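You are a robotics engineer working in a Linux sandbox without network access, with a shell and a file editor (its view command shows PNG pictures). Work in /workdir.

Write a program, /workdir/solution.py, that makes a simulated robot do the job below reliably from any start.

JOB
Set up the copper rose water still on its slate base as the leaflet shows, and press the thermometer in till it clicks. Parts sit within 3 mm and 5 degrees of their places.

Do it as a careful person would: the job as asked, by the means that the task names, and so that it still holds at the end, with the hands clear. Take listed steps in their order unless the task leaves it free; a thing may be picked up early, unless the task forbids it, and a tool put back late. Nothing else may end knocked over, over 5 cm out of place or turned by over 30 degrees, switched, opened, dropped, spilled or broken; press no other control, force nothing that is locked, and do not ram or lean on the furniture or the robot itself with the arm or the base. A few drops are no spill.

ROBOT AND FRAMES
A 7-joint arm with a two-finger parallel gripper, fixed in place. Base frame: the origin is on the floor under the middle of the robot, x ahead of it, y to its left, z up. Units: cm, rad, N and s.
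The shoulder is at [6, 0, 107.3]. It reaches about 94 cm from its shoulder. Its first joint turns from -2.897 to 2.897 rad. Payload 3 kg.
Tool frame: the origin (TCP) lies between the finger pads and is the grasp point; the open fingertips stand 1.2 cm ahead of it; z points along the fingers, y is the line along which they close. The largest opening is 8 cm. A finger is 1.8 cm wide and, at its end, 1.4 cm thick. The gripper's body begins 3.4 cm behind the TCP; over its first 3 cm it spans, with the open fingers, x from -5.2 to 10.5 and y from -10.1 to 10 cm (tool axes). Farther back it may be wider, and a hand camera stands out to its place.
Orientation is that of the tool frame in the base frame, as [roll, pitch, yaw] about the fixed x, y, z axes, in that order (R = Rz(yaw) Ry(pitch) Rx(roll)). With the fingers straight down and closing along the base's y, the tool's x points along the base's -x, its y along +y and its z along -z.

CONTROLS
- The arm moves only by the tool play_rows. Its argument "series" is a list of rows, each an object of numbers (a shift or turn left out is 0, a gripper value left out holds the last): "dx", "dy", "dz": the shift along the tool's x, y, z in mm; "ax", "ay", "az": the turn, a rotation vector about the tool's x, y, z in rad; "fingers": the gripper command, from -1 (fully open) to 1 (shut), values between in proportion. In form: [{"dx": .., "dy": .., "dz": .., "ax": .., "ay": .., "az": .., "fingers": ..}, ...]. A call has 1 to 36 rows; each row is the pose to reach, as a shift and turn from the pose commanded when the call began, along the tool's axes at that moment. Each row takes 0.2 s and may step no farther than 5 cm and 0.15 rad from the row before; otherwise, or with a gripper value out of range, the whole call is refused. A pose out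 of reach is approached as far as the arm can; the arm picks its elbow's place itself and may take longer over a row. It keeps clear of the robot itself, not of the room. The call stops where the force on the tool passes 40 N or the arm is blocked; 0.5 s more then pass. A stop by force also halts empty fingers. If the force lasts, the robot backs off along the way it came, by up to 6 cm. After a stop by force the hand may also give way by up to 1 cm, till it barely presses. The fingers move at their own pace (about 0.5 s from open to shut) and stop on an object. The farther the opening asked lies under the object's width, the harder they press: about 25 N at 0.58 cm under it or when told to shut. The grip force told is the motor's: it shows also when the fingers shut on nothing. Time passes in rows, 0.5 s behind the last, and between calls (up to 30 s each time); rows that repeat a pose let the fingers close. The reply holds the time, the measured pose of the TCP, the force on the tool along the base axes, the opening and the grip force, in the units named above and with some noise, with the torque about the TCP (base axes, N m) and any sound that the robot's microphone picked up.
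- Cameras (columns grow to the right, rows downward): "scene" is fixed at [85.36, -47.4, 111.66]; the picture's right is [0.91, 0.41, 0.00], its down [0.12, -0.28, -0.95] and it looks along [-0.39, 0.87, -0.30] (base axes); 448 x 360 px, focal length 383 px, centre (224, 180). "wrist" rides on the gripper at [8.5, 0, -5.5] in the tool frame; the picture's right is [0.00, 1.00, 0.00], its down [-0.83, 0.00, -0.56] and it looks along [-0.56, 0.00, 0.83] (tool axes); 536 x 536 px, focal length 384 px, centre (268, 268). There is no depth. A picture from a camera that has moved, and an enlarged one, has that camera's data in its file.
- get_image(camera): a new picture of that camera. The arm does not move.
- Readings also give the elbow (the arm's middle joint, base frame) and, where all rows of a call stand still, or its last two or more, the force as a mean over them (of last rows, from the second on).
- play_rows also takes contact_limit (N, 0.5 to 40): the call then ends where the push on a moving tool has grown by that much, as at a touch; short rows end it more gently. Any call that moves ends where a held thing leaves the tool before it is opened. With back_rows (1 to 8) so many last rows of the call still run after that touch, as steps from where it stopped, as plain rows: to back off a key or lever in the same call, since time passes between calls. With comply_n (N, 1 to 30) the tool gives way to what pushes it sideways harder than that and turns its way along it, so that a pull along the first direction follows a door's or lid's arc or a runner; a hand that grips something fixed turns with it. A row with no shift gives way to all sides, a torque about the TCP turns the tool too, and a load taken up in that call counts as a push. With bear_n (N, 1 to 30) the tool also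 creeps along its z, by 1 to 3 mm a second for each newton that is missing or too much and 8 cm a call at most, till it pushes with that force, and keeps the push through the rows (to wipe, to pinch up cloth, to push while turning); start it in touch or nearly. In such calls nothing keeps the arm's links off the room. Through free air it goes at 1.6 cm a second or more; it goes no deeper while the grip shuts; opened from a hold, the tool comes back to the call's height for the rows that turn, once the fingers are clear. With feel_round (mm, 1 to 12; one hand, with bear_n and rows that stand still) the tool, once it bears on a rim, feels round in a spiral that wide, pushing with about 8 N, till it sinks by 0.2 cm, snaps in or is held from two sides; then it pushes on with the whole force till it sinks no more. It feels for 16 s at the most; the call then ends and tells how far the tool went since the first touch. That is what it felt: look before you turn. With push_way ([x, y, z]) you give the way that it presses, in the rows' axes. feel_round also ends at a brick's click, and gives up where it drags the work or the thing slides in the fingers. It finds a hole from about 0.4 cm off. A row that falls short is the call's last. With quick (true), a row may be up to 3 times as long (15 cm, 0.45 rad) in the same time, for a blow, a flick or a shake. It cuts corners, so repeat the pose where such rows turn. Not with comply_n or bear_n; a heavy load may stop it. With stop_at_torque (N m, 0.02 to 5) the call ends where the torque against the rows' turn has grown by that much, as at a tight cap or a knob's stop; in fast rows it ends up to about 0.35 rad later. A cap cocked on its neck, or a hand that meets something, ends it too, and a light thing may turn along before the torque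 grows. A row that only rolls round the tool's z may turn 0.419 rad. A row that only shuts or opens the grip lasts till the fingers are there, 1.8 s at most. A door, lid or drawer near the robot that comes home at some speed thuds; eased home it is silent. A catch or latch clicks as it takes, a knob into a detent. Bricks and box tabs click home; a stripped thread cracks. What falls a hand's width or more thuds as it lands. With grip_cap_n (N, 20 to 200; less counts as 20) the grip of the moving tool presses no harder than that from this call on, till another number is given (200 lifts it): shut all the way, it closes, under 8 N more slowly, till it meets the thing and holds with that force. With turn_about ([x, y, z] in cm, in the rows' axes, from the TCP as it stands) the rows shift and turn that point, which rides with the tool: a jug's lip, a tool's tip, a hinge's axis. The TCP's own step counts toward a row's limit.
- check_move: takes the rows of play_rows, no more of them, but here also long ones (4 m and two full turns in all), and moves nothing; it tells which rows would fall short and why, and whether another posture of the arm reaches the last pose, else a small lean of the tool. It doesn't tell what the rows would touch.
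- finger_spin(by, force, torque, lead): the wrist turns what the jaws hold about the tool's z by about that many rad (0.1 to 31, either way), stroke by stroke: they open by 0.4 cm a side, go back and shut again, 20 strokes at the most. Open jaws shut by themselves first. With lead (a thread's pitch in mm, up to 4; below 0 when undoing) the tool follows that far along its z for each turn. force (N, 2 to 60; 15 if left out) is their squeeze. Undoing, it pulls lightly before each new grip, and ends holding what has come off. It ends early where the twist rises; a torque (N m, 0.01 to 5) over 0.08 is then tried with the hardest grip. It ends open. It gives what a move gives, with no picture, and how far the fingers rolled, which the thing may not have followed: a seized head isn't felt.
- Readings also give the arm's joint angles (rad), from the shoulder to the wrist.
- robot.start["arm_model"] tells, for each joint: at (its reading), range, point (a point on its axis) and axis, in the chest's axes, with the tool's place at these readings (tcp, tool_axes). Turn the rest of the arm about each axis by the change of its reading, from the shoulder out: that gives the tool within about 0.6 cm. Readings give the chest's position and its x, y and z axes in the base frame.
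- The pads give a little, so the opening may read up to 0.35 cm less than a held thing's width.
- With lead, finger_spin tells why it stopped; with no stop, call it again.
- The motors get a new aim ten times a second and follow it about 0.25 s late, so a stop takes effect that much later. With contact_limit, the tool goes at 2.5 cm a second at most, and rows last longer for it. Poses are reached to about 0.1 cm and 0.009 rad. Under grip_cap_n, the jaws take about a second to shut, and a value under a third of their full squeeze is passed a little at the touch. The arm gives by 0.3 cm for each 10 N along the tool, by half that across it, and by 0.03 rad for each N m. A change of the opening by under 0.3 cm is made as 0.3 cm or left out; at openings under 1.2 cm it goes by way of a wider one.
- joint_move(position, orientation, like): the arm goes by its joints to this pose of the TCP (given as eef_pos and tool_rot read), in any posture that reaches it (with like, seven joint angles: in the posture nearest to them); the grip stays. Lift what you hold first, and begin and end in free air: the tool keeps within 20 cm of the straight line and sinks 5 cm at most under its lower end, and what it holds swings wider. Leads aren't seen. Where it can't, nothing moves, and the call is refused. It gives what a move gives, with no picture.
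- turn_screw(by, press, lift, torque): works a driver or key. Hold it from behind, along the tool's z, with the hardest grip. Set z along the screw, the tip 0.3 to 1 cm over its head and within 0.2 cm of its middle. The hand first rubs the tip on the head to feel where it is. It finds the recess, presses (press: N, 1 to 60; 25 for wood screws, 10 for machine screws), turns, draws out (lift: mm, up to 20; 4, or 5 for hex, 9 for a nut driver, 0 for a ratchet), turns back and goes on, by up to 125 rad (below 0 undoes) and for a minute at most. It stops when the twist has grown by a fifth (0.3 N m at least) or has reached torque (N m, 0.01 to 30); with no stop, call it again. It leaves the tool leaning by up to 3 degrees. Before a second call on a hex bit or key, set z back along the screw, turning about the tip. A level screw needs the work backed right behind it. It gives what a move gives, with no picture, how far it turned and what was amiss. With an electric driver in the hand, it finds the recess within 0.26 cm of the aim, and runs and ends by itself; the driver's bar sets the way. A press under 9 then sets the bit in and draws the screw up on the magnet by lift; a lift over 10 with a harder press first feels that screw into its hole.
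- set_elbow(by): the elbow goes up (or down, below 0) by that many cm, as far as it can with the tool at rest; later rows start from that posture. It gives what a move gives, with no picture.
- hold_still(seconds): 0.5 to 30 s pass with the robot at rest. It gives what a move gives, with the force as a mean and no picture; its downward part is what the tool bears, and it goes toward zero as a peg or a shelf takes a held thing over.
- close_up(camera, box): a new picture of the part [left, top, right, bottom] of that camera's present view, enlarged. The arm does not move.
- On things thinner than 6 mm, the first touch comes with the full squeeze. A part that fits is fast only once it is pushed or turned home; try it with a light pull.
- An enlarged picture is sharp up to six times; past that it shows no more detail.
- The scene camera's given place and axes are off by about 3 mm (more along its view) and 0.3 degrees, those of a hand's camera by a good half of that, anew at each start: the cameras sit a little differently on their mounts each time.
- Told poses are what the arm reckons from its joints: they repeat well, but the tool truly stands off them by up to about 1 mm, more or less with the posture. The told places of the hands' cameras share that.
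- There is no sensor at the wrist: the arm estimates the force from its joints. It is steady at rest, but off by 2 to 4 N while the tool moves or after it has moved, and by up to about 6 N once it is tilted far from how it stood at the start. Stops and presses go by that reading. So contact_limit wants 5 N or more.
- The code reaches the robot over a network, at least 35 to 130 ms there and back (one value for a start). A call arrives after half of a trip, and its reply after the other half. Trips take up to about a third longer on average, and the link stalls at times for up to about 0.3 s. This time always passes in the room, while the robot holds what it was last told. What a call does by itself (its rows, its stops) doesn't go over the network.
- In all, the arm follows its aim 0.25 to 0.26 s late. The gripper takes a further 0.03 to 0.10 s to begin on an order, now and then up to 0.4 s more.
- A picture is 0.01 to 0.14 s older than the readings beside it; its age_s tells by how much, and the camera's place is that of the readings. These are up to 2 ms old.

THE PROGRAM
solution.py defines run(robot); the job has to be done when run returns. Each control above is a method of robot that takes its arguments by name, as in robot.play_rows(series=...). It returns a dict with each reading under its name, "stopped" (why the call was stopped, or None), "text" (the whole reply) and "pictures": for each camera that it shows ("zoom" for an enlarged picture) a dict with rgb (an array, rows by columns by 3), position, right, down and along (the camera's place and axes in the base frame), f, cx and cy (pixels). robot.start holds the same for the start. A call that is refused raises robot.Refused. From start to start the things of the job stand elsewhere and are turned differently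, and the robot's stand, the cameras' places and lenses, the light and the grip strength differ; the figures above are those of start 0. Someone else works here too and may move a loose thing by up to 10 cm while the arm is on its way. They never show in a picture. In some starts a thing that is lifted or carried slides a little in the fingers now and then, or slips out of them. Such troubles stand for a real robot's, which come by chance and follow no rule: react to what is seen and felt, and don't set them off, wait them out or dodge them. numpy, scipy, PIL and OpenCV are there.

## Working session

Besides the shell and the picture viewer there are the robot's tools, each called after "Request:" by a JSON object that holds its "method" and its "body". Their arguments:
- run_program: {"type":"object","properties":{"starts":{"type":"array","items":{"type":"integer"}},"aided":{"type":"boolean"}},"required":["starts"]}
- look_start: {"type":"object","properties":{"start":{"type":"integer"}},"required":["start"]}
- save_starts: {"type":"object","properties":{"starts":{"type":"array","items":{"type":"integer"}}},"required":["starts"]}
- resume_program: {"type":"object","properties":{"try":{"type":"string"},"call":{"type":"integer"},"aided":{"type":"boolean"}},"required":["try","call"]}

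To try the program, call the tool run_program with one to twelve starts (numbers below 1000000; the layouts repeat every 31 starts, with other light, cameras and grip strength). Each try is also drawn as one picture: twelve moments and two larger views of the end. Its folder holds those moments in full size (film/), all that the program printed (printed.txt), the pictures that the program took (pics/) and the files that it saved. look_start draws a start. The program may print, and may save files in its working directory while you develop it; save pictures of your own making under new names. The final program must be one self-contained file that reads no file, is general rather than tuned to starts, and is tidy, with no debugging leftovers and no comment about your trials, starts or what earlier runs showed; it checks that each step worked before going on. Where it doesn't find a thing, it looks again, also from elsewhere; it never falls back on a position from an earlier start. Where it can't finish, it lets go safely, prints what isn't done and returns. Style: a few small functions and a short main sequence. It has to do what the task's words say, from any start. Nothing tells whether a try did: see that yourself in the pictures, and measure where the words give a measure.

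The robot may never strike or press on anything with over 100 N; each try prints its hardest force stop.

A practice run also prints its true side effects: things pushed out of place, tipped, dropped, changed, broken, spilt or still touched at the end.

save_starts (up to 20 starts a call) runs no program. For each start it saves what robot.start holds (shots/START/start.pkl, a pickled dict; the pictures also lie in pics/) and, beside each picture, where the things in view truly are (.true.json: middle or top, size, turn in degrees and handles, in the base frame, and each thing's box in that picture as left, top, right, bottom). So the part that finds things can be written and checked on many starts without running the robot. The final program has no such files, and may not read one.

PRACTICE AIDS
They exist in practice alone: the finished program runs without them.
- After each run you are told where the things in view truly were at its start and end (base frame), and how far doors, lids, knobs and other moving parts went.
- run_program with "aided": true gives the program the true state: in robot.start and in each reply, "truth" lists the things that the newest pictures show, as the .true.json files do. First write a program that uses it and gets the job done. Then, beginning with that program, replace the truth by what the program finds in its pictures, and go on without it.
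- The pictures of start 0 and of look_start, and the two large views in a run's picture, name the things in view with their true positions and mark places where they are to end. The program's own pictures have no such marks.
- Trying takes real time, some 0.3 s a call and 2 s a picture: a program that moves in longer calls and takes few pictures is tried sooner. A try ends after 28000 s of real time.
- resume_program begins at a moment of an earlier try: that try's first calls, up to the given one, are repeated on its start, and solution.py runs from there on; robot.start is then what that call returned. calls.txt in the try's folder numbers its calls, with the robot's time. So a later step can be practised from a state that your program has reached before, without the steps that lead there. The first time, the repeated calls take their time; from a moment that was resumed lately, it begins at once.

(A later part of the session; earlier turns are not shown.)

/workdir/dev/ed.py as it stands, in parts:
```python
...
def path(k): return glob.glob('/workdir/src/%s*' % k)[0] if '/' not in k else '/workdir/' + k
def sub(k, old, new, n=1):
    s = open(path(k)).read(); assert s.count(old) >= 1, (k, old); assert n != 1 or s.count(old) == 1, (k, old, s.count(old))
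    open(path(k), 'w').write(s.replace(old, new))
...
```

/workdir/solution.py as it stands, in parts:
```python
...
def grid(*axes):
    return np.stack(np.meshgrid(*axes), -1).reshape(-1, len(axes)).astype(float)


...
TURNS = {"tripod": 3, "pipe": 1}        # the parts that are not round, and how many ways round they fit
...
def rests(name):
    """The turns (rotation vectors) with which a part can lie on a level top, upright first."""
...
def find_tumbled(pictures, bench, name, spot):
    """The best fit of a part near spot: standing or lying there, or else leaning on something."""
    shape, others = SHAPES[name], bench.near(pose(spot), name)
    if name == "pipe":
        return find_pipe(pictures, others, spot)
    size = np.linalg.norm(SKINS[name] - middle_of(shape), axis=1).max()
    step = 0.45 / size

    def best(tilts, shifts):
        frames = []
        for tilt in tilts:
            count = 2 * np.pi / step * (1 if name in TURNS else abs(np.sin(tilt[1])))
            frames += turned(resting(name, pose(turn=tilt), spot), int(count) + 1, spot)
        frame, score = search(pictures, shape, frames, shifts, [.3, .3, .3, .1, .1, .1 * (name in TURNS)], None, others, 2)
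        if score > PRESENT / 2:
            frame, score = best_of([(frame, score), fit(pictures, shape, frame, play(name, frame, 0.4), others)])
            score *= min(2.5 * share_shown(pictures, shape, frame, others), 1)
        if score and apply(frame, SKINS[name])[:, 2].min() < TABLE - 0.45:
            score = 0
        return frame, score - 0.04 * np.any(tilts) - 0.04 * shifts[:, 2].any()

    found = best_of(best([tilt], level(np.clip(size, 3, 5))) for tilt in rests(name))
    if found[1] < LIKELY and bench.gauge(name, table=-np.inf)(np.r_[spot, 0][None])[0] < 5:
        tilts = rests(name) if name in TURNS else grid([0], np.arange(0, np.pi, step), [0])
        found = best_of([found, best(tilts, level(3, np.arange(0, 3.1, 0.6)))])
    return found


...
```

```bash
cd /workdir && cat src/10_parts.py src/11_shapes.py src/12_kit.py
```

```text
"""Sets up the copper rose water still on its slate base and presses the thermometer home.

Every part is described by the outline of its turned surfaces. The hand camera fits these outlines
to its pictures: on the table to find a part, in the fingers to see how it is held, and on the
still to check that it sits. Lengths are in cm, angles in rad, poses are 4 x 4 matrices.
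"""
from collections import namedtuple
from itertools import takewhile

import cv2
import numpy as np
from scipy.linalg import eigh
from scipy.ndimage import maximum_filter1d
from scipy.spatial import ConvexHull, cKDTree
from scipy.spatial.transform import Rotation

# ------------------------------------------------------------------------------------------ poses

UP = np.array([0.0, 0.0, 1.0])
inv = np.linalg.inv


def pose(at=(0, 0, 0), turn=(0, 0, 0)):
    """The pose with this origin and rotation vector."""
    result = np.eye(4)
    result[:3, :3] = Rotation.from_rotvec(turn).as_matrix()
    result[:3, 3] = at
    return result


def apply(frame, points):
    return np.asarray(points, float) @ frame[:3, :3].T + frame[:3, 3]


def nudged(frame, step):
    """The pose shifted by step[:3] and turned by step[3:], both along its own axes."""
    return frame @ pose(step[:3], step[3:])


def raised(frame, height):
    return pose((0, 0, height)) @ frame


def turned(frame, count, about):
    """The pose, turned in count steps round the vertical through about."""
    return [pose(about, (0, 0, 2 * np.pi * k / count)) @ pose(-about) @ frame for k in range(count)]


def tipped(frame, lean):
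    """The pose, tipped up from how it lies till it leans so much."""
    return pose(turn=unit(np.cross(frame[:3, 2], UP)) * (lean_of(frame) - lean)) @ frame


def turn_of(frame):
    return Rotation.from_matrix(frame[:3, :3]).as_rotvec()


def yaw_of(frame):
    return np.arctan2(frame[1, 0], frame[0, 0])


def lean_of(frame):
    return np.arccos(np.clip(frame[2, 2], -1, 1))


def unit(vectors):
    return vectors / (np.linalg.norm(vectors, axis=-1, keepdims=True) + 1e-12)


def grid(*axes):
    return np.stack(np.meshgrid(*axes), -1).reshape(-1, len(axes)).astype(float)


# ---------------------------------------------------------------------------------------- the kit

Lathe = namedtuple("Lathe", "profile frame drawn")


def lathe(numbers, at=(0, 0, 0), turn=(0, 0, 0), drawn="all"):
    """A turned body. Its profile (r, z, r, z, ...) runs out along the foot, up, and back inside.

    drawn tells which of its edges show in pictures: "all", "sides" or None.
    """
    return Lathe(np.reshape(numbers, (-1, 2)).astype(float), pose(at, turn), drawn)


def thrice(numbers, radius, at=(0, 0, 0)):
    angles = np.radians([90, 210, 330])
    return [lathe(numbers, np.add(at, [radius * np.cos(a), radius * np.sin(a), 0])) for a in angles]


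def stroke(start, end):
    """A straight line on the leaflet, which leans back from its foot."""
    a, b = apply(pose((0, 0, 0.5), (1.065, 0, 0)), [[*start, 0], [*end, 0]])
    turn = unit(np.cross([0, 0, 1], b - a)) * np.arccos(unit(b - a)[2])
    return lathe([.01, 0, .01, np.linalg.norm(b - a)], a, turn)


SHAPES = {
    "burner": [lathe([0, 0, 2.3, 0, 2.35, .08, 2.35, 2.25, 2.05, 2.56, .89, 2.56, .89, 3.16, .64, 3.16, .54, 3.05, .54, 2.56, 0, 2.56])],
    "wick": [lathe([0, 0, .44, 0, .44, .57, 1.02, .57, 1.02, 1.6, .34, 1.6, .34, 1.96, .27, 1.96, .27, 2.38, 0, 2.38])],
    "ring": [lathe([4.11, 0, 4.39, 0, 4.39, 6.57, 4.21, 6.57, 4.11, 6.46, 4.11, 0])],
    "boiler": [lathe([0, 0, 4.0, 0, 4.0, .72, 4.6, .72, 4.79, 1.2, 4.78, 3.55, 4.5, 4.56, 3.6, 5.45, 2.79, 5.79, 2.79, 7.58,
                      2.67, 7.58, 2.54, 7.39, 2.54, 5.79, 2.08, 5.79])],
    "sieve": [lathe([0, 0, 2.45, 0, 2.45, .2, .55, .2, .55, 1.68, .45, 1.78, 0, 1.78])],
    "column": [lathe([2.21, 0, 2.44, 0, 2.44, 1.0, 2.84, 1.0, 2.84, 1.4, 2.74, 1.5, 2.74, 5.7, 2.84, 5.7, 2.84, 6.2, 2.67, 6.2,
                      2.55, 6.07, 2.55, 1.4, 2.21, 1.4, 2.21, 0])],
    "basket": [lathe([0, 0, 2.3, 0, 2.44, .14, 2.44, 3.2, 2.36, 3.2, 2.36, 2.9]),
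               lathe([2.35, 3.0, .55, 3.0], drawn=None),
               lathe([.55, 3.3, .55, 5.48, .45, 5.58, 0, 5.58])],
    "helmet": [lathe([0, 0, 2.44, 0, 2.44, 1.0, 2.85, 1.0, 3.35, 1.56, 3.58, 2.2, 3.33, 3.0, 2.52, 3.76, .9, 4.59, .9, 6.18,
                      .65, 6.18, .5, 6.03, .5, 4.1])],
    "bottle": [lathe([0, 0, 1.65, 0, 1.86, .22, 1.86, 1.39]),
               lathe([1.87, 1.39, 1.87, 4.17]),
               lathe([1.86, 4.17, 1.86, 4.66, 1.67, 5.14, 1.35, 5.4, .89, 5.62, .89, 6.77, .6, 6.77, .49, 5.82])],
    "funnel": [lathe([0, 0, .45, 0, .45, 1.49, .95, 1.49, .95, 1.8, 2.1, 3.08, 2.1, 4.08, 2.03, 4.08, 2.03, 3.11, .33, 1.58, .33, 0])],
    "tripod": [lathe([3.68, 10.32, 4.05, 10.32, 4.05, 12.3, 3.78, 12.3, 3.68, 12.19, 3.68, 10.32]),
               *thrice([0, 0, .39, 0, .39, 11.9, .3, 12.0, 0, 12.0], 4.55)],
    "pot": [lathe([.5, 0, 3.57, 0, 3.57, 1.0, 4.04, 1.0, 4.04, 1.3, 3.85, 1.55, 3.85, 7.3, 4.02, 7.5, 4.02, 7.75, 3.78, 7.75,
                   3.67, 7.63, 3.67, .5, 1.0, .5, 1.0, 1.2, .75, 1.2, .5, .9, .5, 0])],
    "coil": [lathe([0, 0, .33, 0, .45, .12, .45, 2.41, 1.04, 2.41, 1.04, 2.8, 0, 2.8]),
             lathe([0, 8.21, .79, 8.21, .79, 11.38, .69, 11.38, .51, 11.2, .51, 10.0]),
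             lathe([2.25, 3.25, 2.6, 3.65, 2.6, 6.95, 2.25, 7.35, 1.93, 6.95, 1.93, 3.65, 2.25, 3.25], drawn=None),
             lathe([2.61, 3.65, 2.61, 6.85], drawn="sides")],
    "lid": [lathe([.89, 0, 3.55, 0, 3.55, .58, 3.99, .58, 3.99, .76, 1.25, .76, 1.25, 2.18, .89, 2.18, .89, 0])],
    "pipe": [lathe([0, 2.08, .43, 2.08, .43, 3.2, .84, 3.2, .84, 3.67, .47, 3.67], (-7.75, 0, 0)),
             lathe([.47, 3.67, .47, 4.7], (-7.75, 0, 0), drawn="sides"),
             lathe([0, 0, .43, 0, .43, 1.16, .84, 1.16, .84, 1.61, .47, 1.61], (7.75, 0, 0)),
             lathe([.47, 1.61, .47, 4.7], (7.75, 0, 0), drawn="sides"),
             lathe([.47, -6.6, .47, 6.6], (0, 0, 5.76), (0, np.pi / 2, 0), "sides"),
             lathe([0, 5.18, .78, 5.18, .78, 6.4]),
             lathe([.78, 6.4, .78, 7.65, .51, 7.65, .4, 7.51, .4, 6.4])],
    "thermometer": [lathe([0, 0, .32, 0, .32, 1.09, .7, 1.09, .7, 1.47, 1.5, 1.47, 1.5, 2.55, 1.36, 2.68, 0, 2.68])],
}
SLATE = [lathe([4.9, 0, 4.9, .6, 4.62, .6, 4.5, .48, 4.5, 0], (-7.75, 0, 0)),
         lathe([2.8, 0, 2.8, .5, 2.57, .5, 2.45, .38, 2.45, 0], (-7.75, 0, 0)),
         lathe([2.3, 0, 2.3, .6, 2.07, .6, 1.95, .48, 1.95, 0], (7.75, 0, 0)),
         *thrice([.85, 0, .85, 1.2, .61, 1.2, .46, 1.05, .46, 0], 4.55, (7.75, 0, 0))]
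LEAFLET = [*(stroke((x0, y), (x1, y)) for x0, x1, y in ((-21, 21, 0), (7.4, 19.6, 1.4), (7.4, 19.6, 7))),
           *(stroke((x, y0), (x, y1)) for x, y0, y1 in ((-21, 0, 18), (21, 0, 18), (7.4, 1.4, 7), (19.6, 1.4, 7)))]

def middle_of(shape):
    return np.mean([apply(body.frame, [0, 0, body.profile[:, 1].mean()]) for body in shape], 0)


def skin(shape):
    """Points on the whole surface of a shape."""
    points = []
    for body in shape:
        for a, b in zip(body.profile, body.profile[1:]):
            for r, z in np.linspace(a, b, int(np.linalg.norm(b - a) / 0.3) + 2):
                angle = np.linspace(0, 2 * np.pi, int(20 * r) + 1, endpoint=False)
                points.append(apply(body.frame, np.c_[r * np.cos(angle), r * np.sin(angle), z + 0 * angle]))
    return np.vstack(points)


def boxes(*limits):
    """Points that fill these boxes (x from, x to, y from, y to, z from, z to)."""
    return np.vstack([grid(*[np.linspace(a, b, int((b - a) / 0.6) + 2) for a, b in np.reshape(box, (3, 2))]) for box in limits])


TABLE, SLATE_TOP, TOWER, PIPE_BAR = 74.0, 75.8, 7.75, 5.76
PIPE_LEG = grid([TOWER], [0], np.arange(2.3, 5.2, 0.7))
PIPE_LINE = np.vstack([PIPE_LEG * [-1, 1, 1], grid(np.linspace(-7, 7, 16), [0], [PIPE_BAR]), PIPE_LEG[::-1]])
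SKINS = {name: skin(shape) for name, shape in SHAPES.items()}
SKINS["slate"] = np.vstack([skin(SLATE), boxes([-14.6, 14.2, -6.5, 6.5, -1.8, 0],      # the slate itself
                                               [-7, 11, -18.5, -14.5, -1.8, 1.2],      # the rack
                                               [27.6, 31.8, -16.1, -11.9, -1.8, 0.7],  # the block
                                               [-9.4, 8.9, -11.9, -9.1, -1.8, -1],     # the pipe's cradle
                                               [-9.4, -6.6, -11.9, -9.1, -1, 2.1],
                                               [6.1, 8.9, -11.9, -9.1, -1, 0],
                                               [-61, -37, 34, 34.5, -1.8, 11],         # the jars
                                               [-61, -37, 34, 42, -1.8, -1.5])])
SKINS["leaflet"] = np.vstack([apply(pose(turn=(1.065, 0, 0)), boxes([-21.5, 21.5, 0, 31, 0, 0.3])), boxes([-21.5, 21.5, 0, 20, 0, 0.3])])

# Where a part may wait in a holder, in the slate's frame.
HOLDERS = {"wick": (-4.8, -16.5, .6), "funnel": (.7, -16.5, -.3), "coil": (7.7, -16.5, -1.2),
           "thermometer": (29.7, -14, .1), "pipe": (-.27, -10.47, -1.2)}

# A place to hold a part: the height of the pads' middle, the width there, the radius if it is a wall
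# that is pinched, how much wider the fingers stand as they come and go, and the axis of what is held.
Hold = namedtuple("Hold", "height width wall slack axis", defaults=(0, 1.3, pose()))

# The parts in the leaflet's order: what each goes on, how far its foot is above the foot of that, how
# deep it goes in, and where to hold it. Further holds serve for turning it over.
Part = namedtuple("Part", "title on rise depth holds")
KIT = {
    "burner": Part("spirit burner", "slate", 0, 0.6, [Hold(1.8, 4.7), Hold(0.8, 4.7)]),
    "wick": Part("wick holder", "burner", 2.6, 0.6, [Hold(1.7, 2.05), Hold(1.0, 2.05)]),
    "ring": Part("stove ring", "slate", 0, 5.1, [Hold(5.6, 0.4, 4.22), Hold(1.0, 0.4, 4.22)]),
    "boiler": Part("boiler", "ring", 5.82, 0.7, [Hold(6.85, 5.55)]),
    "sieve": Part("sieve plate", "boiler", 5.78, 1.8, [Hold(1.4, 1.1, slack=0.6), Hold(0.1, 4.9)]),
    "column": Part("column", "boiler", 6.58, 1.4, [Hold(4.9, 5.7), Hold(2.0, 5.7)]),
    "basket": Part("petal basket", "column", 1.4, 4.8, [Hold(5.1, 1.1, slack=0.6), Hold(1.6, 4.9)]),
    "helmet": Part("helmet", "column", 5.2, 1.8, [Hold(5.7, 1.8), Hold(0.0, 4.9)]),
    "bottle": Part("bottle", "slate", 0, 1.2, [Hold(6.8, 1.75), Hold(4.0, 3.7), Hold(1.5, 3.7)]),
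    "funnel": Part("funnel", "bottle", 5.3, 1.5, [Hold(3.6, 4.2), Hold(3.0, 4.2)]),
    "tripod": Part("tripod", "slate", 0, 9.4, [Hold(11.4, 0.45, 3.83), *(Hold(8.5, 0.78, axis=leg.frame) for leg in SHAPES["tripod"][1:])]),
    "pot": Part("cooler pot", "tripod", 11.4, 0.9, [Hold(6.5, 0.45, 3.78), Hold(0.0, 7.15, slack=0.85)]),
    "coil": Part("cooling coil", "pot", -0.96, 8.75, [Hold(10.2, 1.6), Hold(5.3, 5.2)]),
    "lid": Part("cooler lid", "coil", 8.15, 3.2, [Hold(2.0, 2.5), Hold(-0.4, 7.1, slack=0.9)]),
    "pipe": Part("swan neck pipe", "coil", 10.16, 1.2,
                 [Hold(7.45, 1.56), *(Hold(along, 0.94, slack=0.8, axis=SHAPES["pipe"][4].frame) for along in (-2.3, 2.3, -5.3, 5.3)),
                  Hold(3.3, 0.94, axis=pose((TOWER, 0, 0))), Hold(3.4, 1.68, axis=pose((-TOWER, 0, 0)))]),
    "thermometer": Part("thermometer", "pipe", 6.6, 1.1, [Hold(1.95, 3.0), Hold(1.5, 3.0)]),
}
LEFT = ("burner", "wick", "ring", "boiler", "sieve", "column", "basket", "helmet")
TURNS = {"tripod": 3, "pipe": 1}        # the parts that are not round, and how many ways round they fit
TOP_HEAVY = ("sieve", "helmet", "lid")  # laid quite on their sides, these would fall over onto their tops


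def rests(name):
    """The turns (rotation vectors) with which a part can lie on a level top, upright first."""
    if name == "tripod":
        return [(lean, 0, 0) for lean in (0, 1.44, np.pi)]
    if name == "ring":      # it looks the same either way up
        return [(0, lean, 0) for lean in (0, np.pi / 2)]
    hull = ConvexHull(np.vstack([body.profile * [side, 1] for body in SHAPES[name] for side in (1, -1)]))
    lengths = np.linalg.norm(np.diff(hull.points[hull.simplices], axis=1)[:, 0], axis=1)
    leans = np.arccos(-hull.equations[lengths > 0.15 * np.ptp(hull.points, axis=0).max(), 1])
    return [(0, lean, 0) for lean in np.unique([0, *leans.round(2)])]


def resting(name, frame, spot):
    """A part turned as in frame, with its middle over spot and its lowest point level with it."""
    points = apply(frame, SKINS[name])
    return pose(spot - [*apply(frame, middle_of(SHAPES[name]))[:2], points[:, 2].min()]) @ frame
```

```bash
cd /workdir && python3 - <<'P'
import sys; sys.path.insert(0,'dev')
from ed import *
sub('50', """        tilts = rests(name) if name in TURNS else grid([0], np.arange(0, np.pi, step), [0])
""", """        leans = np.arange(0, np.pi / 2 if name == "ring" else np.pi, step)
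        tilts = rests(name) if name in TURNS else grid([0], leans, [0])
""")
P
./build.sh && cp solution.py /tmp/final_049.py && rm -rf /tmp/src_049 && cp -r src /tmp/src_049 && grep -n "truth\|open(\|import " solution.py; cat src/20_vision.py src/30_arm.py src/40_bench.py
```

```text
built 1371
7:from collections import namedtuple
8:from itertools import takewhile
10:import cv2
11:import numpy as np
12:from scipy.linalg import eigh
13:from scipy.ndimage import maximum_filter1d
14:from scipy.spatial import ConvexHull, cKDTree
15:from scipy.spatial.transform import Rotation
# ----------------------------------------------------------------------------------------- seeing


class Picture:
    """A picture of the hand camera, with the tool's pose and opening at that moment."""

    def __init__(self, data, tool, opening, mount):
        self.told = np.eye(4)
        self.told[:3] = np.column_stack([data[k] for k in ("right", "down", "along", "position")])
        self.camera = self.told @ mount
        self.tool, self.opening = tool, opening
        self.focal, self.centre = data["f"], np.array([data["cx"], data["cy"]]) - 0.5
        self.rgb = cv2.GaussianBlur(np.float32(data["rgb"]), (0, 0), 0.8)
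        self.maps = {}

    def pixels(self, points):
        local = (points - self.camera[:3, 3]) @ self.camera[:3, :3]
        return self.centre + self.focal * local[..., :2] / np.maximum(local[..., 2:], 1.0)

    def covers(self, pixels, border=4):
        return np.all((pixels > border) & (pixels < np.array(self.rgb.shape[1::-1]) - border), -1)

    def scale(self, point):
        """Pixels per cm at this point."""
        return self.focal / max((point - self.camera[:3, 3]) @ self.camera[:3, 2], 1.0)

    def edges(self, blur=0):
        """Per pixel, the edge's doubled direction as a vector, of length near 1 on a clear edge."""
        if not self.maps:
            gx, gy = (cv2.Sobel(self.rgb, -1, *d, scale=1 / 8) for d in ((1, 0), (0, 1)))
            xx, yy, xy = (gx * gx).sum(2), (gy * gy).sum(2), (gx * gy).sum(2)
            floor = (0.6 + 0.012 * self.rgb.mean(2)) ** 2 + 0.4 * cv2.GaussianBlur(xx + yy, (0, 0), 2.5)
            self.maps[0] = np.dstack([xx - yy, 2 * xy]) / (xx + yy + floor)[..., None]
        if blur not in self.maps:
            self.maps[blur] = cv2.GaussianBlur(self.maps[0], (0, 0), blur)
        return self.maps[blur]

    def thin_copper(self):
        """Per pixel, how much redder it is than what lies a finger's width to its sides."""
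        redness = np.log((self.rgb[..., 0] + 10) / (self.rgb[..., 1] + 10))
        return np.sqrt(cv2.morphologyEx(cv2.GaussianBlur(redness, (0, 0), 2.5), cv2.MORPH_TOPHAT, np.ones((27, 27))))

    def forget(self, points):
        """Takes the edges at these points out of the picture."""
        self.maps = {0: self.edges() * self.clear_of(points, 5)[..., None]}

    def clear_of(self, points, width):
        """A mask of the pixels outside squares of this width round the points."""
        clear, pixels = np.ones(self.rgb.shape[:2], np.float32), self.pixels(points)
        clear[tuple(np.int32(pixels[self.covers(pixels, 1)] + 0.5).T[::-1])] = 0
        return cv2.erode(clear, np.ones((int(width) | 1,) * 2))


def sample(image, pixels):
    return cv2.remap(image, np.float32(pixels), None, cv2.INTER_LINEAR)


def lathe_edges(body, eye):
    """Points, tangents and outward normals of a lathe's creases and silhouette, as seen from eye."""
    eye = apply(inv(body.frame), eye)
    r, z = body.profile.T
    slope = unit(np.diff(body.profile, axis=0))
    nr, nz = slope[:, 1], -slope[:, 0]
    away, towards = np.hypot(*eye[:2]) + 1e-9, np.arctan2(eye[1], eye[0])
    lead = nz * (eye[2] - z[:-1]) - nr * r[:-1]
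    rows = []
    for k in np.flatnonzero((r > 0) & (body.drawn == "all")):
        angle = np.linspace(0, 2 * np.pi, int(16 + 10 * r[k]), endpoint=False) + k
        before, after = max(k - 1, 0), min(k, len(slope) - 1)
        if before != after and slope[before] @ slope[after] > 0.79:
            facing = [nr[j] * away * np.cos(angle - towards) + lead[j] > 0 for j in (before, after)]
            angle = angle[facing[0] != facing[1]]
        normal = unit(np.array([nr[before] + nr[after], nz[before] + nz[after]]))
        rows += [(a, r[k], z[k], 0, 1, 0, *normal) for a in angle]
    for k in np.flatnonzero(np.abs(lead) < np.abs(nr) * away):
        spread = np.arccos(-lead[k] / (nr[k] * away))
        count = int(np.hypot(r[k + 1] - r[k], z[k + 1] - z[k]) / 0.3)
        for share in (np.arange(count) + 0.5) / max(count, 1):
            place = body.profile[k] + share * (body.profile[k + 1] - body.profile[k])
            rows += [(towards + s * spread, *place, slope[k, 0], 0, slope[k, 1], nr[k], nz[k]) for s in (-1, 1)]
    angle, r, z, out, around, up, nr, nz = np.reshape(rows, (-1, 8)).T
    c, s = np.cos(angle), np.sin(angle)
    turn = body.frame[:3, :3].T
    return (apply(body.frame, np.c_[r * c, r * s, z]), np.c_[out * c - around * s, out * s + around * c, up] @ turn,
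            np.c_[nr * c, nr * s, nz] @ turn)


def behind_lathe(body, points, eye):
    """Which of the points this lathe hides from eye."""
    points, eye = apply(inv(body.frame), points), apply(inv(body.frame), eye)
    ray = eye - points
    rise = np.where(np.abs(ray[:, 2:]) < 1e-4, 1e-4, ray[:, 2:])
    (r, z), (dr, dz) = body.profile[:-1].T, np.diff(body.profile, axis=0).T
    first, more = (z - points[:, 2:]) / rise, dz / rise
    x, y = points[:, :1] + first * ray[:, :1], points[:, 1:2] + first * ray[:, 1:2]
    dx, dy = more * ray[:, :1], more * ray[:, 1:2]
    a, b, c = dx * dx + dy * dy - dr * dr + 1e-12, x * dx + y * dy - r * dr, x * x + y * y - r * r
    square = b * b - a * c
    share = (np.multiply.outer([-1, 1], np.sqrt(np.abs(square))) - b) / a
    way = first + share * more
    return ((square > 0) & (share >= 0) & (share <= 1) & (way > 0) & (way < 1)).any((0, 2))


FINGER_BOXES = np.array([[[-1.0, 0.0, -0.7], [1.0, 1.5, 1.3]], [[-1.1, 0.7, -1.5], [1.1, 2.1, -0.5]],
                         [[-1.2, 1.1, -3.5], [1.2, 2.8, -1.3]]])


def behind_fingers(picture, points):
    """Which of the points (base frame) the fingers hide."""
    points, eye = apply(inv(picture.tool), points), apply(inv(picture.tool), picture.camera[:3, 3])
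    hidden = np.zeros(len(points), bool)
    for side in ([1, 1, 1], [1, -1, 1]):
        for box in (FINGER_BOXES + [0, picture.opening / 2 - 0.05, 0]) * side:
            way = (box[:, None] - points) / (eye - points + 1e-9)
            hidden |= np.maximum(way.min(0).max(1), 0) < way.max(0).min(1)
    return hidden


def in_view(picture, points):
    return picture.covers(picture.pixels(points)) & ~behind_fingers(picture, points)


def outline(picture, shape, frame, others=(), cropped=True):
    """The edge points (own frame) of a shape at this pose that the picture shows, and their normals there.

    others are (shape, pose) pairs that may stand in the way.
    """
    eye = apply(inv(frame), picture.camera[:3, 3])
    points, tangents, normals = map(np.vstack, zip(*[lathe_edges(b, eye) for b in shape if b.drawn]))
    lifted = apply(frame, points + 0.03 * normals)
    shown = in_view(picture, lifted) | (not cropped)
    for bodies, place in ((shape, frame), *others):
        local, eye = apply(inv(place), lifted), apply(inv(place), picture.camera[:3, 3])
        for body in bodies:
            shown[shown] = ~behind_lathe(body, local[shown], eye)
    points, tangents = points[shown], tangents[shown]
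    along = unit(picture.pixels(apply(frame, points + 0.01 * tangents)) - picture.pixels(apply(frame, points)))
    return points, along[:, ::-1] * [1, -1]


def share_shown(pictures, shape, frame, others):
    return np.mean([len(outline(picture, shape, frame, others)[0]) / len(outline(picture, shape, frame, cropped=False)[0])
                    for picture in pictures])


def agreement(picture, frame, points, normals, steps, blur=0):
    """For each nudge of the pose and each point of the outline, how well it lies on an edge (-1 to 1)."""
    if not len(points):
        return np.zeros((len(steps), 0))
    turned = points @ Rotation.from_rotvec(steps[:, 3:]).as_matrix().transpose(0, 2, 1) if steps[:, 3:].any() else points
    found = sample(picture.edges(blur), picture.pixels(apply(frame, turned + steps[:, None, :3])))
    nx, ny = normals.T
    return found[..., 0] * np.float32(nx * nx - ny * ny) + found[..., 1] * np.float32(2 * nx * ny)


def misfit(picture, frame, points, normals, reach):
    """For each outline point: the way to the nearest edge (px), its weight, and its change per cm of shift."""
    places = apply(frame, points)
    pixels = picture.pixels(places)
    offsets = np.arange(-2 * reach - 2, 2 * reach + 2.1) / 2
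    strip = sample(picture.rgb, pixels[:, None] + offsets[:, None] * normals[:, None])
    strength = np.linalg.norm(strip[:, 2:] - strip[:, :-2], axis=2)
    left, middle, right = strength[:, :-2], strength[:, 1:-1], strength[:, 2:]
    merit = ((middle > left) & (middle >= right)) * np.sqrt(middle) * np.exp(-(offsets[2:-2] / reach) ** 2)
    best = np.arange(len(points)), merit.argmax(1)
    left, middle, right = left[best], middle[best], right[best]
    way = offsets[2:-2][best[1]] + 0.25 * (left - right) / np.minimum(left + right - 2 * middle, -1e-6)
    floor = 1.2 + 0.02 * strip.mean((1, 2))
    weight = (merit[best] > 0) * middle ** 4 / (middle ** 4 + floor ** 4)
    change = np.stack([((picture.pixels(places + 0.01 * e) - pixels) * normals).sum(1) / 0.01 for e in np.eye(3)], 1)
    return np.clip(way, -reach, reach), weight / (1 + (3 * way / reach) ** 2), change


def leverage(frame, places, change):
    """The change of each misfit with a nudge of frame that carries these places (base frame) along."""
    return np.c_[change @ frame[:3, :3], np.cross(places - frame[:3, 3], change) @ frame[:3, :3]]


def score_of(pictures, outlines, frame):
    """How well the outlines lie on edges. A match that holds in one direction only, as along a straight edge, counts little."""
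    rows = [(agreement(picture, frame, points, normals, np.zeros((1, 6)))[0], normals @ picture.camera[:3, :2].T)
            for picture, (points, normals) in zip(pictures, outlines)]
    matches, ways = map(np.concatenate, zip(*rows))
    mean = matches.sum() / max(len(matches), 30)
    weakest = eigh((ways.T * matches) @ ways + 3 * mean * np.eye(3), ways.T @ ways + 3 * np.eye(3))[0][0]
    return min(mean, 2 * weakest)


def refine(pictures, shape, frame, spread, others=()):
    """The pose that fits best near frame, and its score. spread is the play of each of the six nudges."""
    total = np.zeros(6)
    for reach in (4, 3, 2, 2):
        normal, pull = np.eye(6), -total
        outlines = [outline(picture, shape, frame, others) for picture in pictures]
        for picture, (points, normals) in zip(pictures, outlines):
            if len(points):
                way, weight, change = misfit(picture, frame, points, normals, reach)
                rows = leverage(frame, apply(frame, points), change) * spread
                normal, pull = normal + 0.3 * (rows.T * weight) @ rows, pull + 0.3 * (rows.T * weight) @ way
        step = np.linalg.solve(normal, pull)
        frame, total = nudged(frame, step * spread), total + step
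    return frame, score_of(pictures, outlines, frame)


def fit(pictures, shape, frame, spread, others=(), starts=3):
    """Searches within +-spread (six nudges) of frame. Returns the best pose and its score."""
    spread, random = np.array(spread, float), np.random.default_rng(0)
    outlines = [outline(picture, shape, frame, others) for picture in pictures]
    outlines = [(p[::len(p) // 200 + 1], n[::len(p) // 200 + 1]) for p, n in outlines]
    scale = max(picture.scale(frame[:3, 3]) for picture in pictures)
    size = max(np.linalg.norm(apply(b.frame, np.insert(b.profile, 1, 0, 1)), axis=1).max() for b in shape)
    pixels = scale * np.array([1, 1, 1, size, size, size])
    steps, width = random.uniform(-1, 1, (3000, 6)) * spread, spread
    for _ in range(4):
        cell = np.prod(np.maximum(2 * width * pixels / 3, 1)) / 3000
        grain = 3 * max(cell, 1) ** (1 / max(np.sum(width * pixels > 1.5), 1))
        blur = 0 if grain < 3.5 else int(grain / 2 + 0.5)
        scores = sum(agreement(picture, frame, p, n, steps, blur).sum(1) for picture, (p, n) in zip(pictures, outlines))
        leaders = []
        while len(leaders) < (starts if blur == 0 else 12) and scores.max() > -np.inf:
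            leaders.append(steps[scores.argmax()])
            scores[np.abs((steps - leaders[-1]) * pixels).max(1) < grain] = -np.inf
        if blur == 0:
            break
        width = np.minimum(spread, 1.2 * grain / pixels)
        steps = np.clip(np.repeat(leaders, 400, 0) + random.uniform(-1, 1, (400 * len(leaders), 6)) * width, -spread, spread)
    return best_of(refine(pictures, shape, nudged(frame, step), spread, others) for step in leaders[:starts])


def search(pictures, shape, frames, shifts, spread=(.3, .3, .03, .01, .01, .05), room=None, others=(), blur=1.3):
    """The best fit (pose, score) of a shape among these shifts of any of the frames.

    room tells for points how far they are from where the shape's middle can't be.
    """
    middle, peaks = middle_of(shape), []
    for frame in frames:
        kept = shifts[room(apply(frame, middle) + shifts) > 0.8] if room else shifts
        steps, total, count = np.c_[kept @ frame[:3, :3], 0 * kept], np.zeros(len(kept)), np.zeros(len(kept))
        for picture in pictures:
            seen = in_view(picture, apply(frame, middle) + kept)
            if seen.any():
                points, normals = outline(picture, shape, frame, cropped=False)
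                chosen = np.random.default_rng(0).permutation(len(points))[:70]
                total[seen] += agreement(picture, frame, points[chosen], normals[chosen], steps[seen], blur).mean(1)
                count += seen
        if count.any():
            merit = total / (count + 0.5)
            peaks.append((merit.max(), nudged(frame, steps[merit.argmax()])))
    peaks = sorted(peaks, key=lambda peak: -peak[0])[:8 + len(peaks) // 100]
    return best_of(refine(pictures, shape, frame, np.array(spread), others) for _, frame in peaks)


def level(reach, rises=(0,)):
    """Shifts to search: sideways by up to reach, at each of the rises."""
    return grid(*[np.linspace(-reach, reach, int(reach / 0.18) + 2)] * 2, rises)


def best_of(results):
    return max(results, key=lambda result: result[1], default=(None, 0))


def calibrate(pictures, shape, frame):
    """Pictures of one upright shape from several sides tell its pose and how the camera sits on its mount."""
    spread, normal, pull = np.array([1, 1, .02, 0, 0, .05, .2, .2, .2, .004, .004, .004]), np.eye(12), np.zeros(12)
    for picture in pictures:
        seen, _ = fit([picture], shape, frame, [.7, .7, .5, .005, .005, .015], starts=6)
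        points, normals = outline(picture, shape, seen)
        way, weight, change = misfit(picture, seen, points, normals, 2)
        places = apply(frame, points)
        way += ((picture.pixels(apply(seen, points)) - picture.pixels(places)) * normals).sum(1)
        rows = np.c_[leverage(frame, places, change), -leverage(picture.camera, places, change)] * spread
        normal, pull = normal + 0.1 * (rows.T * weight) @ rows, pull + 0.1 * (rows.T * weight) @ way
    step = np.linalg.solve(normal, pull) * spread
    return nudged(frame, step[:6]), nudged(np.eye(4), step[6:])

# ---------------------------------------------------------------------------------------- the arm

SHOULDER = np.array([6.0, 0.0, 107.3])
UPPER_ARM, FOREARM, FOREARM_KINK, WRIST_BACK, WRIST_ASIDE = 32.66, 39.28, 0.212, 20.7, 8.8
CAMERA = pose((8.5, 0, -5.5), (0, -0.5978, 0)) @ pose(turn=(0, 0, np.pi / 2))


def tool_pose(at, heading, tilt=0.0):
    """Fingers down, the camera looking along heading; tilt swings the fingertips that way."""
    return pose(at, (0, 0, heading)) @ pose(turn=(0, np.pi - tilt, 0))


def bearing(point):
    return np.arctan2(point[1] - SHOULDER[1], point[0] - SHOULDER[0])


def polar(tool):
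    """The tool's bearing, distance and height, its roll against that bearing, and the turn left over."""
    heading, side = np.arctan2(-tool[0, 1], tool[1, 1]), bearing(tool[:3, 3])
    roll = (heading - side + 2.36) % (2 * np.pi) - 2.36
    rest = turn_of(inv(tool_pose((0, 0, 0), heading)) @ tool)
    return np.r_[side, np.hypot(*(tool[:2, 3] - SHOULDER[:2])), tool[2, 3], roll, rest]


def from_polar(numbers):
    side, distance, height, roll = numbers[:4]
    at = (SHOULDER[0] + distance * np.cos(side), SHOULDER[1] + distance * np.sin(side), height)
    return tool_pose(at, side + roll) @ pose(turn=numbers[4:])


def between(start, end, stride=3.5, turn=0.12):
    """Poses from start to end that swing round the shoulder and roll the way the wrist allows."""
    a, b = polar(start), polar(end)
    gap = np.abs(b - a)
    length = np.linalg.norm([gap[0] * max(a[1], b[1]), gap[1], gap[2]])
    angle = np.hypot(b[0] + b[3] - a[0] - a[3], np.linalg.norm(gap[4:]))
    count = int(max(length / stride, angle / turn)) + 1
    return [from_polar(a + (b - a) * k / count) for k in range(1, count + 1)]


def arm_balls(tool):
    """Balls (x, y, z, radius) round the wrist and forearm with the elbow up; None if out of reach."""
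    ahead = tool[:3, 2]
    flange = tool[:3, 3] - WRIST_BACK * ahead
    last_joint = np.linspace(-3.4, 1.8, 131)[:, None]
    axle = np.cos(last_joint) * tool[:3, 1] + np.sin(last_joint) * tool[:3, 0]
    outward = np.sin(last_joint) * tool[:3, 1] - np.cos(last_joint) * tool[:3, 0]
    wrist = flange - WRIST_ASIDE * outward
    span, line = np.linalg.norm(wrist - SHOULDER, axis=1, keepdims=True), unit(wrist - SHOULDER)
    under = unit(line * line[:, 2:] - UP)
    dip = FOREARM_KINK + np.arccos(np.clip((FOREARM ** 2 + span ** 2 - UPPER_ARM ** 2) / (2 * FOREARM * span), -1, 1))
    forearm = np.cos(dip) * line + np.sin(dip) * under
    skew, twist = np.abs((axle * forearm).sum(1)), (axle * np.cross(line, under)).sum(1)
    k = np.argmin(skew - 0.1 * twist)
    bend = np.arctan2(forearm[k] @ outward[k], forearm[k] @ ahead)
    if not (22 < span[k] < 71.6 and bend > -0.35 and skew[k] < 0.04 and twist[k] > 0.3):
        return None
    wrist, axle, forearm = wrist[k], axle[k], forearm[k]
    centres = [flange + 7 * ahead, flange, wrist, wrist + 7.5 * axle, wrist - 10 * forearm + 8 * axle,
               wrist - 20 * forearm + 4 * axle, wrist - 29 * forearm]
    return np.c_[centres, [5.5, 5.5, 5.5, 5.5, 4.5, 6, 6.5]]


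HAND_BALLS = np.vstack([grid([-1.2, 0, 1.2], np.linspace(-9.2, 9.2, 15), [-4.4], [1.4]),
                        grid([-1.6, 1.6], np.linspace(-9.0, 9.0, 9), [-7, -10, -12], [1.9]),
                        grid([-4.2], [-0.8, 0.8], [-5.2, -7.2], [1.5]),
                        [[9.1, 0, -6.6, 2.5], [6.5, 0, -8, 1.2], [4.5, 0, -9, 1.2]]])
FINGER_BALLS = np.vstack([grid([-0.55, 0, 0.55], [0.35, 1.05], [0.85, 0.3, -0.3], [0.4]),
                          grid([-0.6, 0, 0.6], [1.35], [-1.2], [0.55]),
                          grid([-0.55, 0.55], [1.9], [-2.0, -2.9], [0.8])])


def hand_balls(opening):
    finger = FINGER_BALLS + [0, opening / 2, 0, 0]
    return np.vstack([HAND_BALLS, finger, finger * [1, -1, 1, 1]])


def carried(frame, balls):
    return np.c_[apply(frame, balls[:, :3]), balls[:, 3]]


class Trouble(Exception):
    """A step did not work out."""


class Hand:
    """The robot's moves and pictures, in terms of poses."""

    def __init__(self, robot):
        self.robot, self.mount = robot, np.eye(4)
        self.held, self.grip = None, None       # the part in the fingers, and how it is held
        self.clicked = set()                    # the parts that were heard to click home
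        self.note(robot.start)

    def note(self, reply, sent=None):
        """Takes in the readings. Rows count from the arm's aim, which lies near the pose sent if that was reached."""
        self.tool = self.aim = pose(reply["eef_pos"], Rotation.from_euler("xyz", reply["tool_rot"]).as_rotvec())
        self.opening, self.reply = reply["grip_width"], reply
        if any(sound in reply.get("text", "").partition("heard:")[2] for sound in ("snap", "click")):
            self.clicked.add(self.held)
        if sent is not None and not reply["stopped"] and "out of reach" not in reply["text"]:
            lag = inv(self.tool) @ sent
            if np.abs(lag[:3, 3]).max() < 0.2 and np.abs(turn_of(lag)).max() < 0.02:
                self.aim = self.tool @ pose(0.7 * lag[:3, 3], 0.7 * turn_of(lag))

    def empty(self):
        return self.opening < 0.08 or "left the tool" in self.reply["text"]

    def follow(self, poses, opening=None, **options):
        """Goes through the poses. Returns whether nothing stopped it."""
        while poses:
            steps = list(takewhile(lambda step: np.linalg.norm(turn_of(step)) < 2.6, inv(self.aim) @ np.array(poses[:36])))
            rows = [dict(zip(("dx", "dy", "dz", "ax", "ay", "az"), map(float, [*(10 * s[:3, 3]), *turn_of(s)]))) for s in steps]
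            if opening is not None:
                rows = [dict(row, fingers=float(np.clip(1 - opening / 4, -1, 1))) for row in rows]
            self.note(self.robot.play_rows(series=rows, **options), poses[len(rows) - 1])
            if self.held and self.empty():
                raise Trouble("it slipped out of the fingers")
            if self.reply["stopped"] or "out of reach" in self.reply["text"]:
                return not self.reply["stopped"]
            poses = poses[len(rows):]
        return True

    def go(self, goal, stride=3.5, **options):
        return self.follow(between(self.aim, goal, stride) + [goal], **options)

    def set_jaws(self, opening, **options):
        self.follow([self.aim], opening, **options)

    def raise_elbow(self):
        """On long ways the elbow sinks to one side, where it might meet things."""
        if abs(self.reply["joint angles"][2]) > 0.4:
            self.note(self.robot.set_elbow(by=30))

    def look(self, around=None):
        """A picture at rest, enlarged to the points around if they are given."""
        if around is None:
            data = self.robot.get_image(camera="wrist")["pictures"]["wrist"]
        else:
            lens = self.robot.start["pictures"]["wrist"]
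            local, size = apply(inv(self.tool @ CAMERA), around), lens["rgb"].shape[0]
            pixels = np.clip(lens["f"] * local[:, :2] / np.maximum(local[:, 2:], 1) + size / 2, 0, size)
            width = int(np.clip(np.ptp(pixels, axis=0).max(), size / 3, size))
            corner = np.clip((pixels.min(0) + pixels.max(0) - width) / 2, 0, size - width).astype(int).tolist()
            box = corner + [corner[0] + width, corner[1] + width]
            data = self.robot.close_up(camera="wrist", box=box)["pictures"]["zoom"]
        return Picture(data, self.tool, self.opening, self.mount)


# ---------------------------------------------------------------------------- finding a way round


class Bench:
    """The poses of the things on the table, and the names of the parts that are in place."""

    def __init__(self):
        self.poses, self.done, self.leaflet_shifted = {}, [], False

    def missing(self):
        return [name for name in KIT if name not in self.poses]

    def loose(self, spot, radius):
        """The parts round spot that are not yet in place, the nearest first."""
        away = {name: np.hypot(*(place[:2, 3] - spot[:2])) for name, place in self.poses.items() if name in KIT and name not in self.done}
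        return sorted((name for name in away if away[name] < radius), key=away.get)

    def near(self, frame, but):
        """The (shape, pose) pairs that may hide a thing at frame."""
        return [(SHAPES[name], place) for name, place in self.poses.items()
                if name in SHAPES and name != but and np.hypot(*(place - frame)[:2, 3]) < 14]

    def gauge(self, *but, table=TABLE):
        """A function that tells how far balls are from the table and from the things on it."""
        skins = [apply(place, SKINS[name]) for name, place in self.poses.items() if name not in but]
        tree = cKDTree(np.vstack(skins + [np.zeros((1, 3))]))
        return lambda balls: np.minimum(tree.query(balls[:, :3], distance_upper_bound=10)[0], balls[:, 2] - table) - balls[:, 3]


def robot_balls(tool, hand):
    """The balls of the arm and of the hand (given in the tool's frame); None if the pose is out of reach."""
    arm = arm_balls(tool)
    return None if arm is None else np.vstack([carried(tool, hand), arm])


def clearance(tool, opening, gaps):
    balls = robot_balls(tool, hand_balls(opening))
    return -np.inf if balls is None else gaps(balls).min()


def within_reach(tool):
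    """The pose, drawn in toward the shoulder or out from it as far as the arm needs."""
    far = np.linalg.norm(apply(tool, [0, 0, -WRIST_BACK]) - SHOULDER) > 50
    tries = (from_polar(polar(tool) + np.eye(7)[1] * (-step if far else step)) for step in np.arange(0, 25, 0.5))
    return next((near for near in tries if arm_balls(near) is not None), tool)


def route(start, goal, balls, gaps, margin=2.0):
    """Poses that go up from start, over whatever is in the way, and slowly down to goal."""
    line, heights = [start] + between(start, goal), []
    for tool in line:
        for _ in range(25):
            swept = robot_balls(within_reach(tool), balls)
            if gaps(carried(tool, balls) if swept is None else swept).min() > margin:
                break
            tool = raised(tool, 1.5)
        heights.append(tool[2, 3])
    heights = maximum_filter1d(heights, 3, mode="nearest")
    heights = np.minimum(np.maximum.accumulate(heights), np.maximum.accumulate(heights[::-1])[::-1])
    corners = [raised(tool, height - tool[2, 3]) for tool, height in zip(line, heights)]
    corners = [start, *(within_reach(tool) for a, b in zip([start] + corners, corners + [goal]) for tool in between(a, b, 4.0, 0.14))]
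    return [tool for a, b in zip(corners, corners[1:] + [goal]) for tool in between(a, b, 1.4 if b[2, 3] < a[2, 3] - 1 else 4.2, 0.145)]


def travel(hand, bench, goal, opening=None):
    """Takes the hand, and the part that it holds, to goal."""
    balls = hand_balls(max(hand.opening, opening or 0))
    if hand.held:
        balls = np.vstack([balls, np.insert(apply(hand.grip.part, SKINS[hand.held][::13]), 3, 0.3, 1)])
    for _ in range(3):
        if not hand.follow(route(hand.aim, goal, balls, bench.gauge(hand.held)), opening):
            raise Trouble(f"the arm was stopped on its way: {hand.reply['stopped']}")
        if np.abs(hand.tool - goal).max() < 0.5:
            return
    raise Trouble("the arm did not get where it was sent")


def viewpoint(bench, target, distance, roll, tilt):
    """A free pose from which the camera looks at target, as nearly with this roll and tilt as the arm allows."""
    gaps = bench.gauge()
    ways = grid(np.arange(0, 25, 4), np.arange(-0.75, 0.65, 0.15), [1, 0.6, 0.3, 0])
    for farther, leaning, share in ways[np.argsort(ways[:, 0] / 4 + 6 * np.abs(ways[:, 1] - tilt) - 8 * ways[:, 2])]:
        tool = tool_pose((0, 0, 0), bearing(target) + share * roll, leaning)
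        tool[:3, 3] = target - apply(tool @ CAMERA, (distance + farther) * np.array([0, -0.12, 1]))
        if clearance(tool, 8, gaps) > 3:
            return tool
    raise Trouble("there is no place to look from")


def look_at(hand, bench, target, distance=40, roll=0.0, tilt=-0.45):
    travel(hand, bench, viewpoint(bench, target, distance, roll, tilt), opening=8)
    hand.raise_elbow()
    return hand.look()
```

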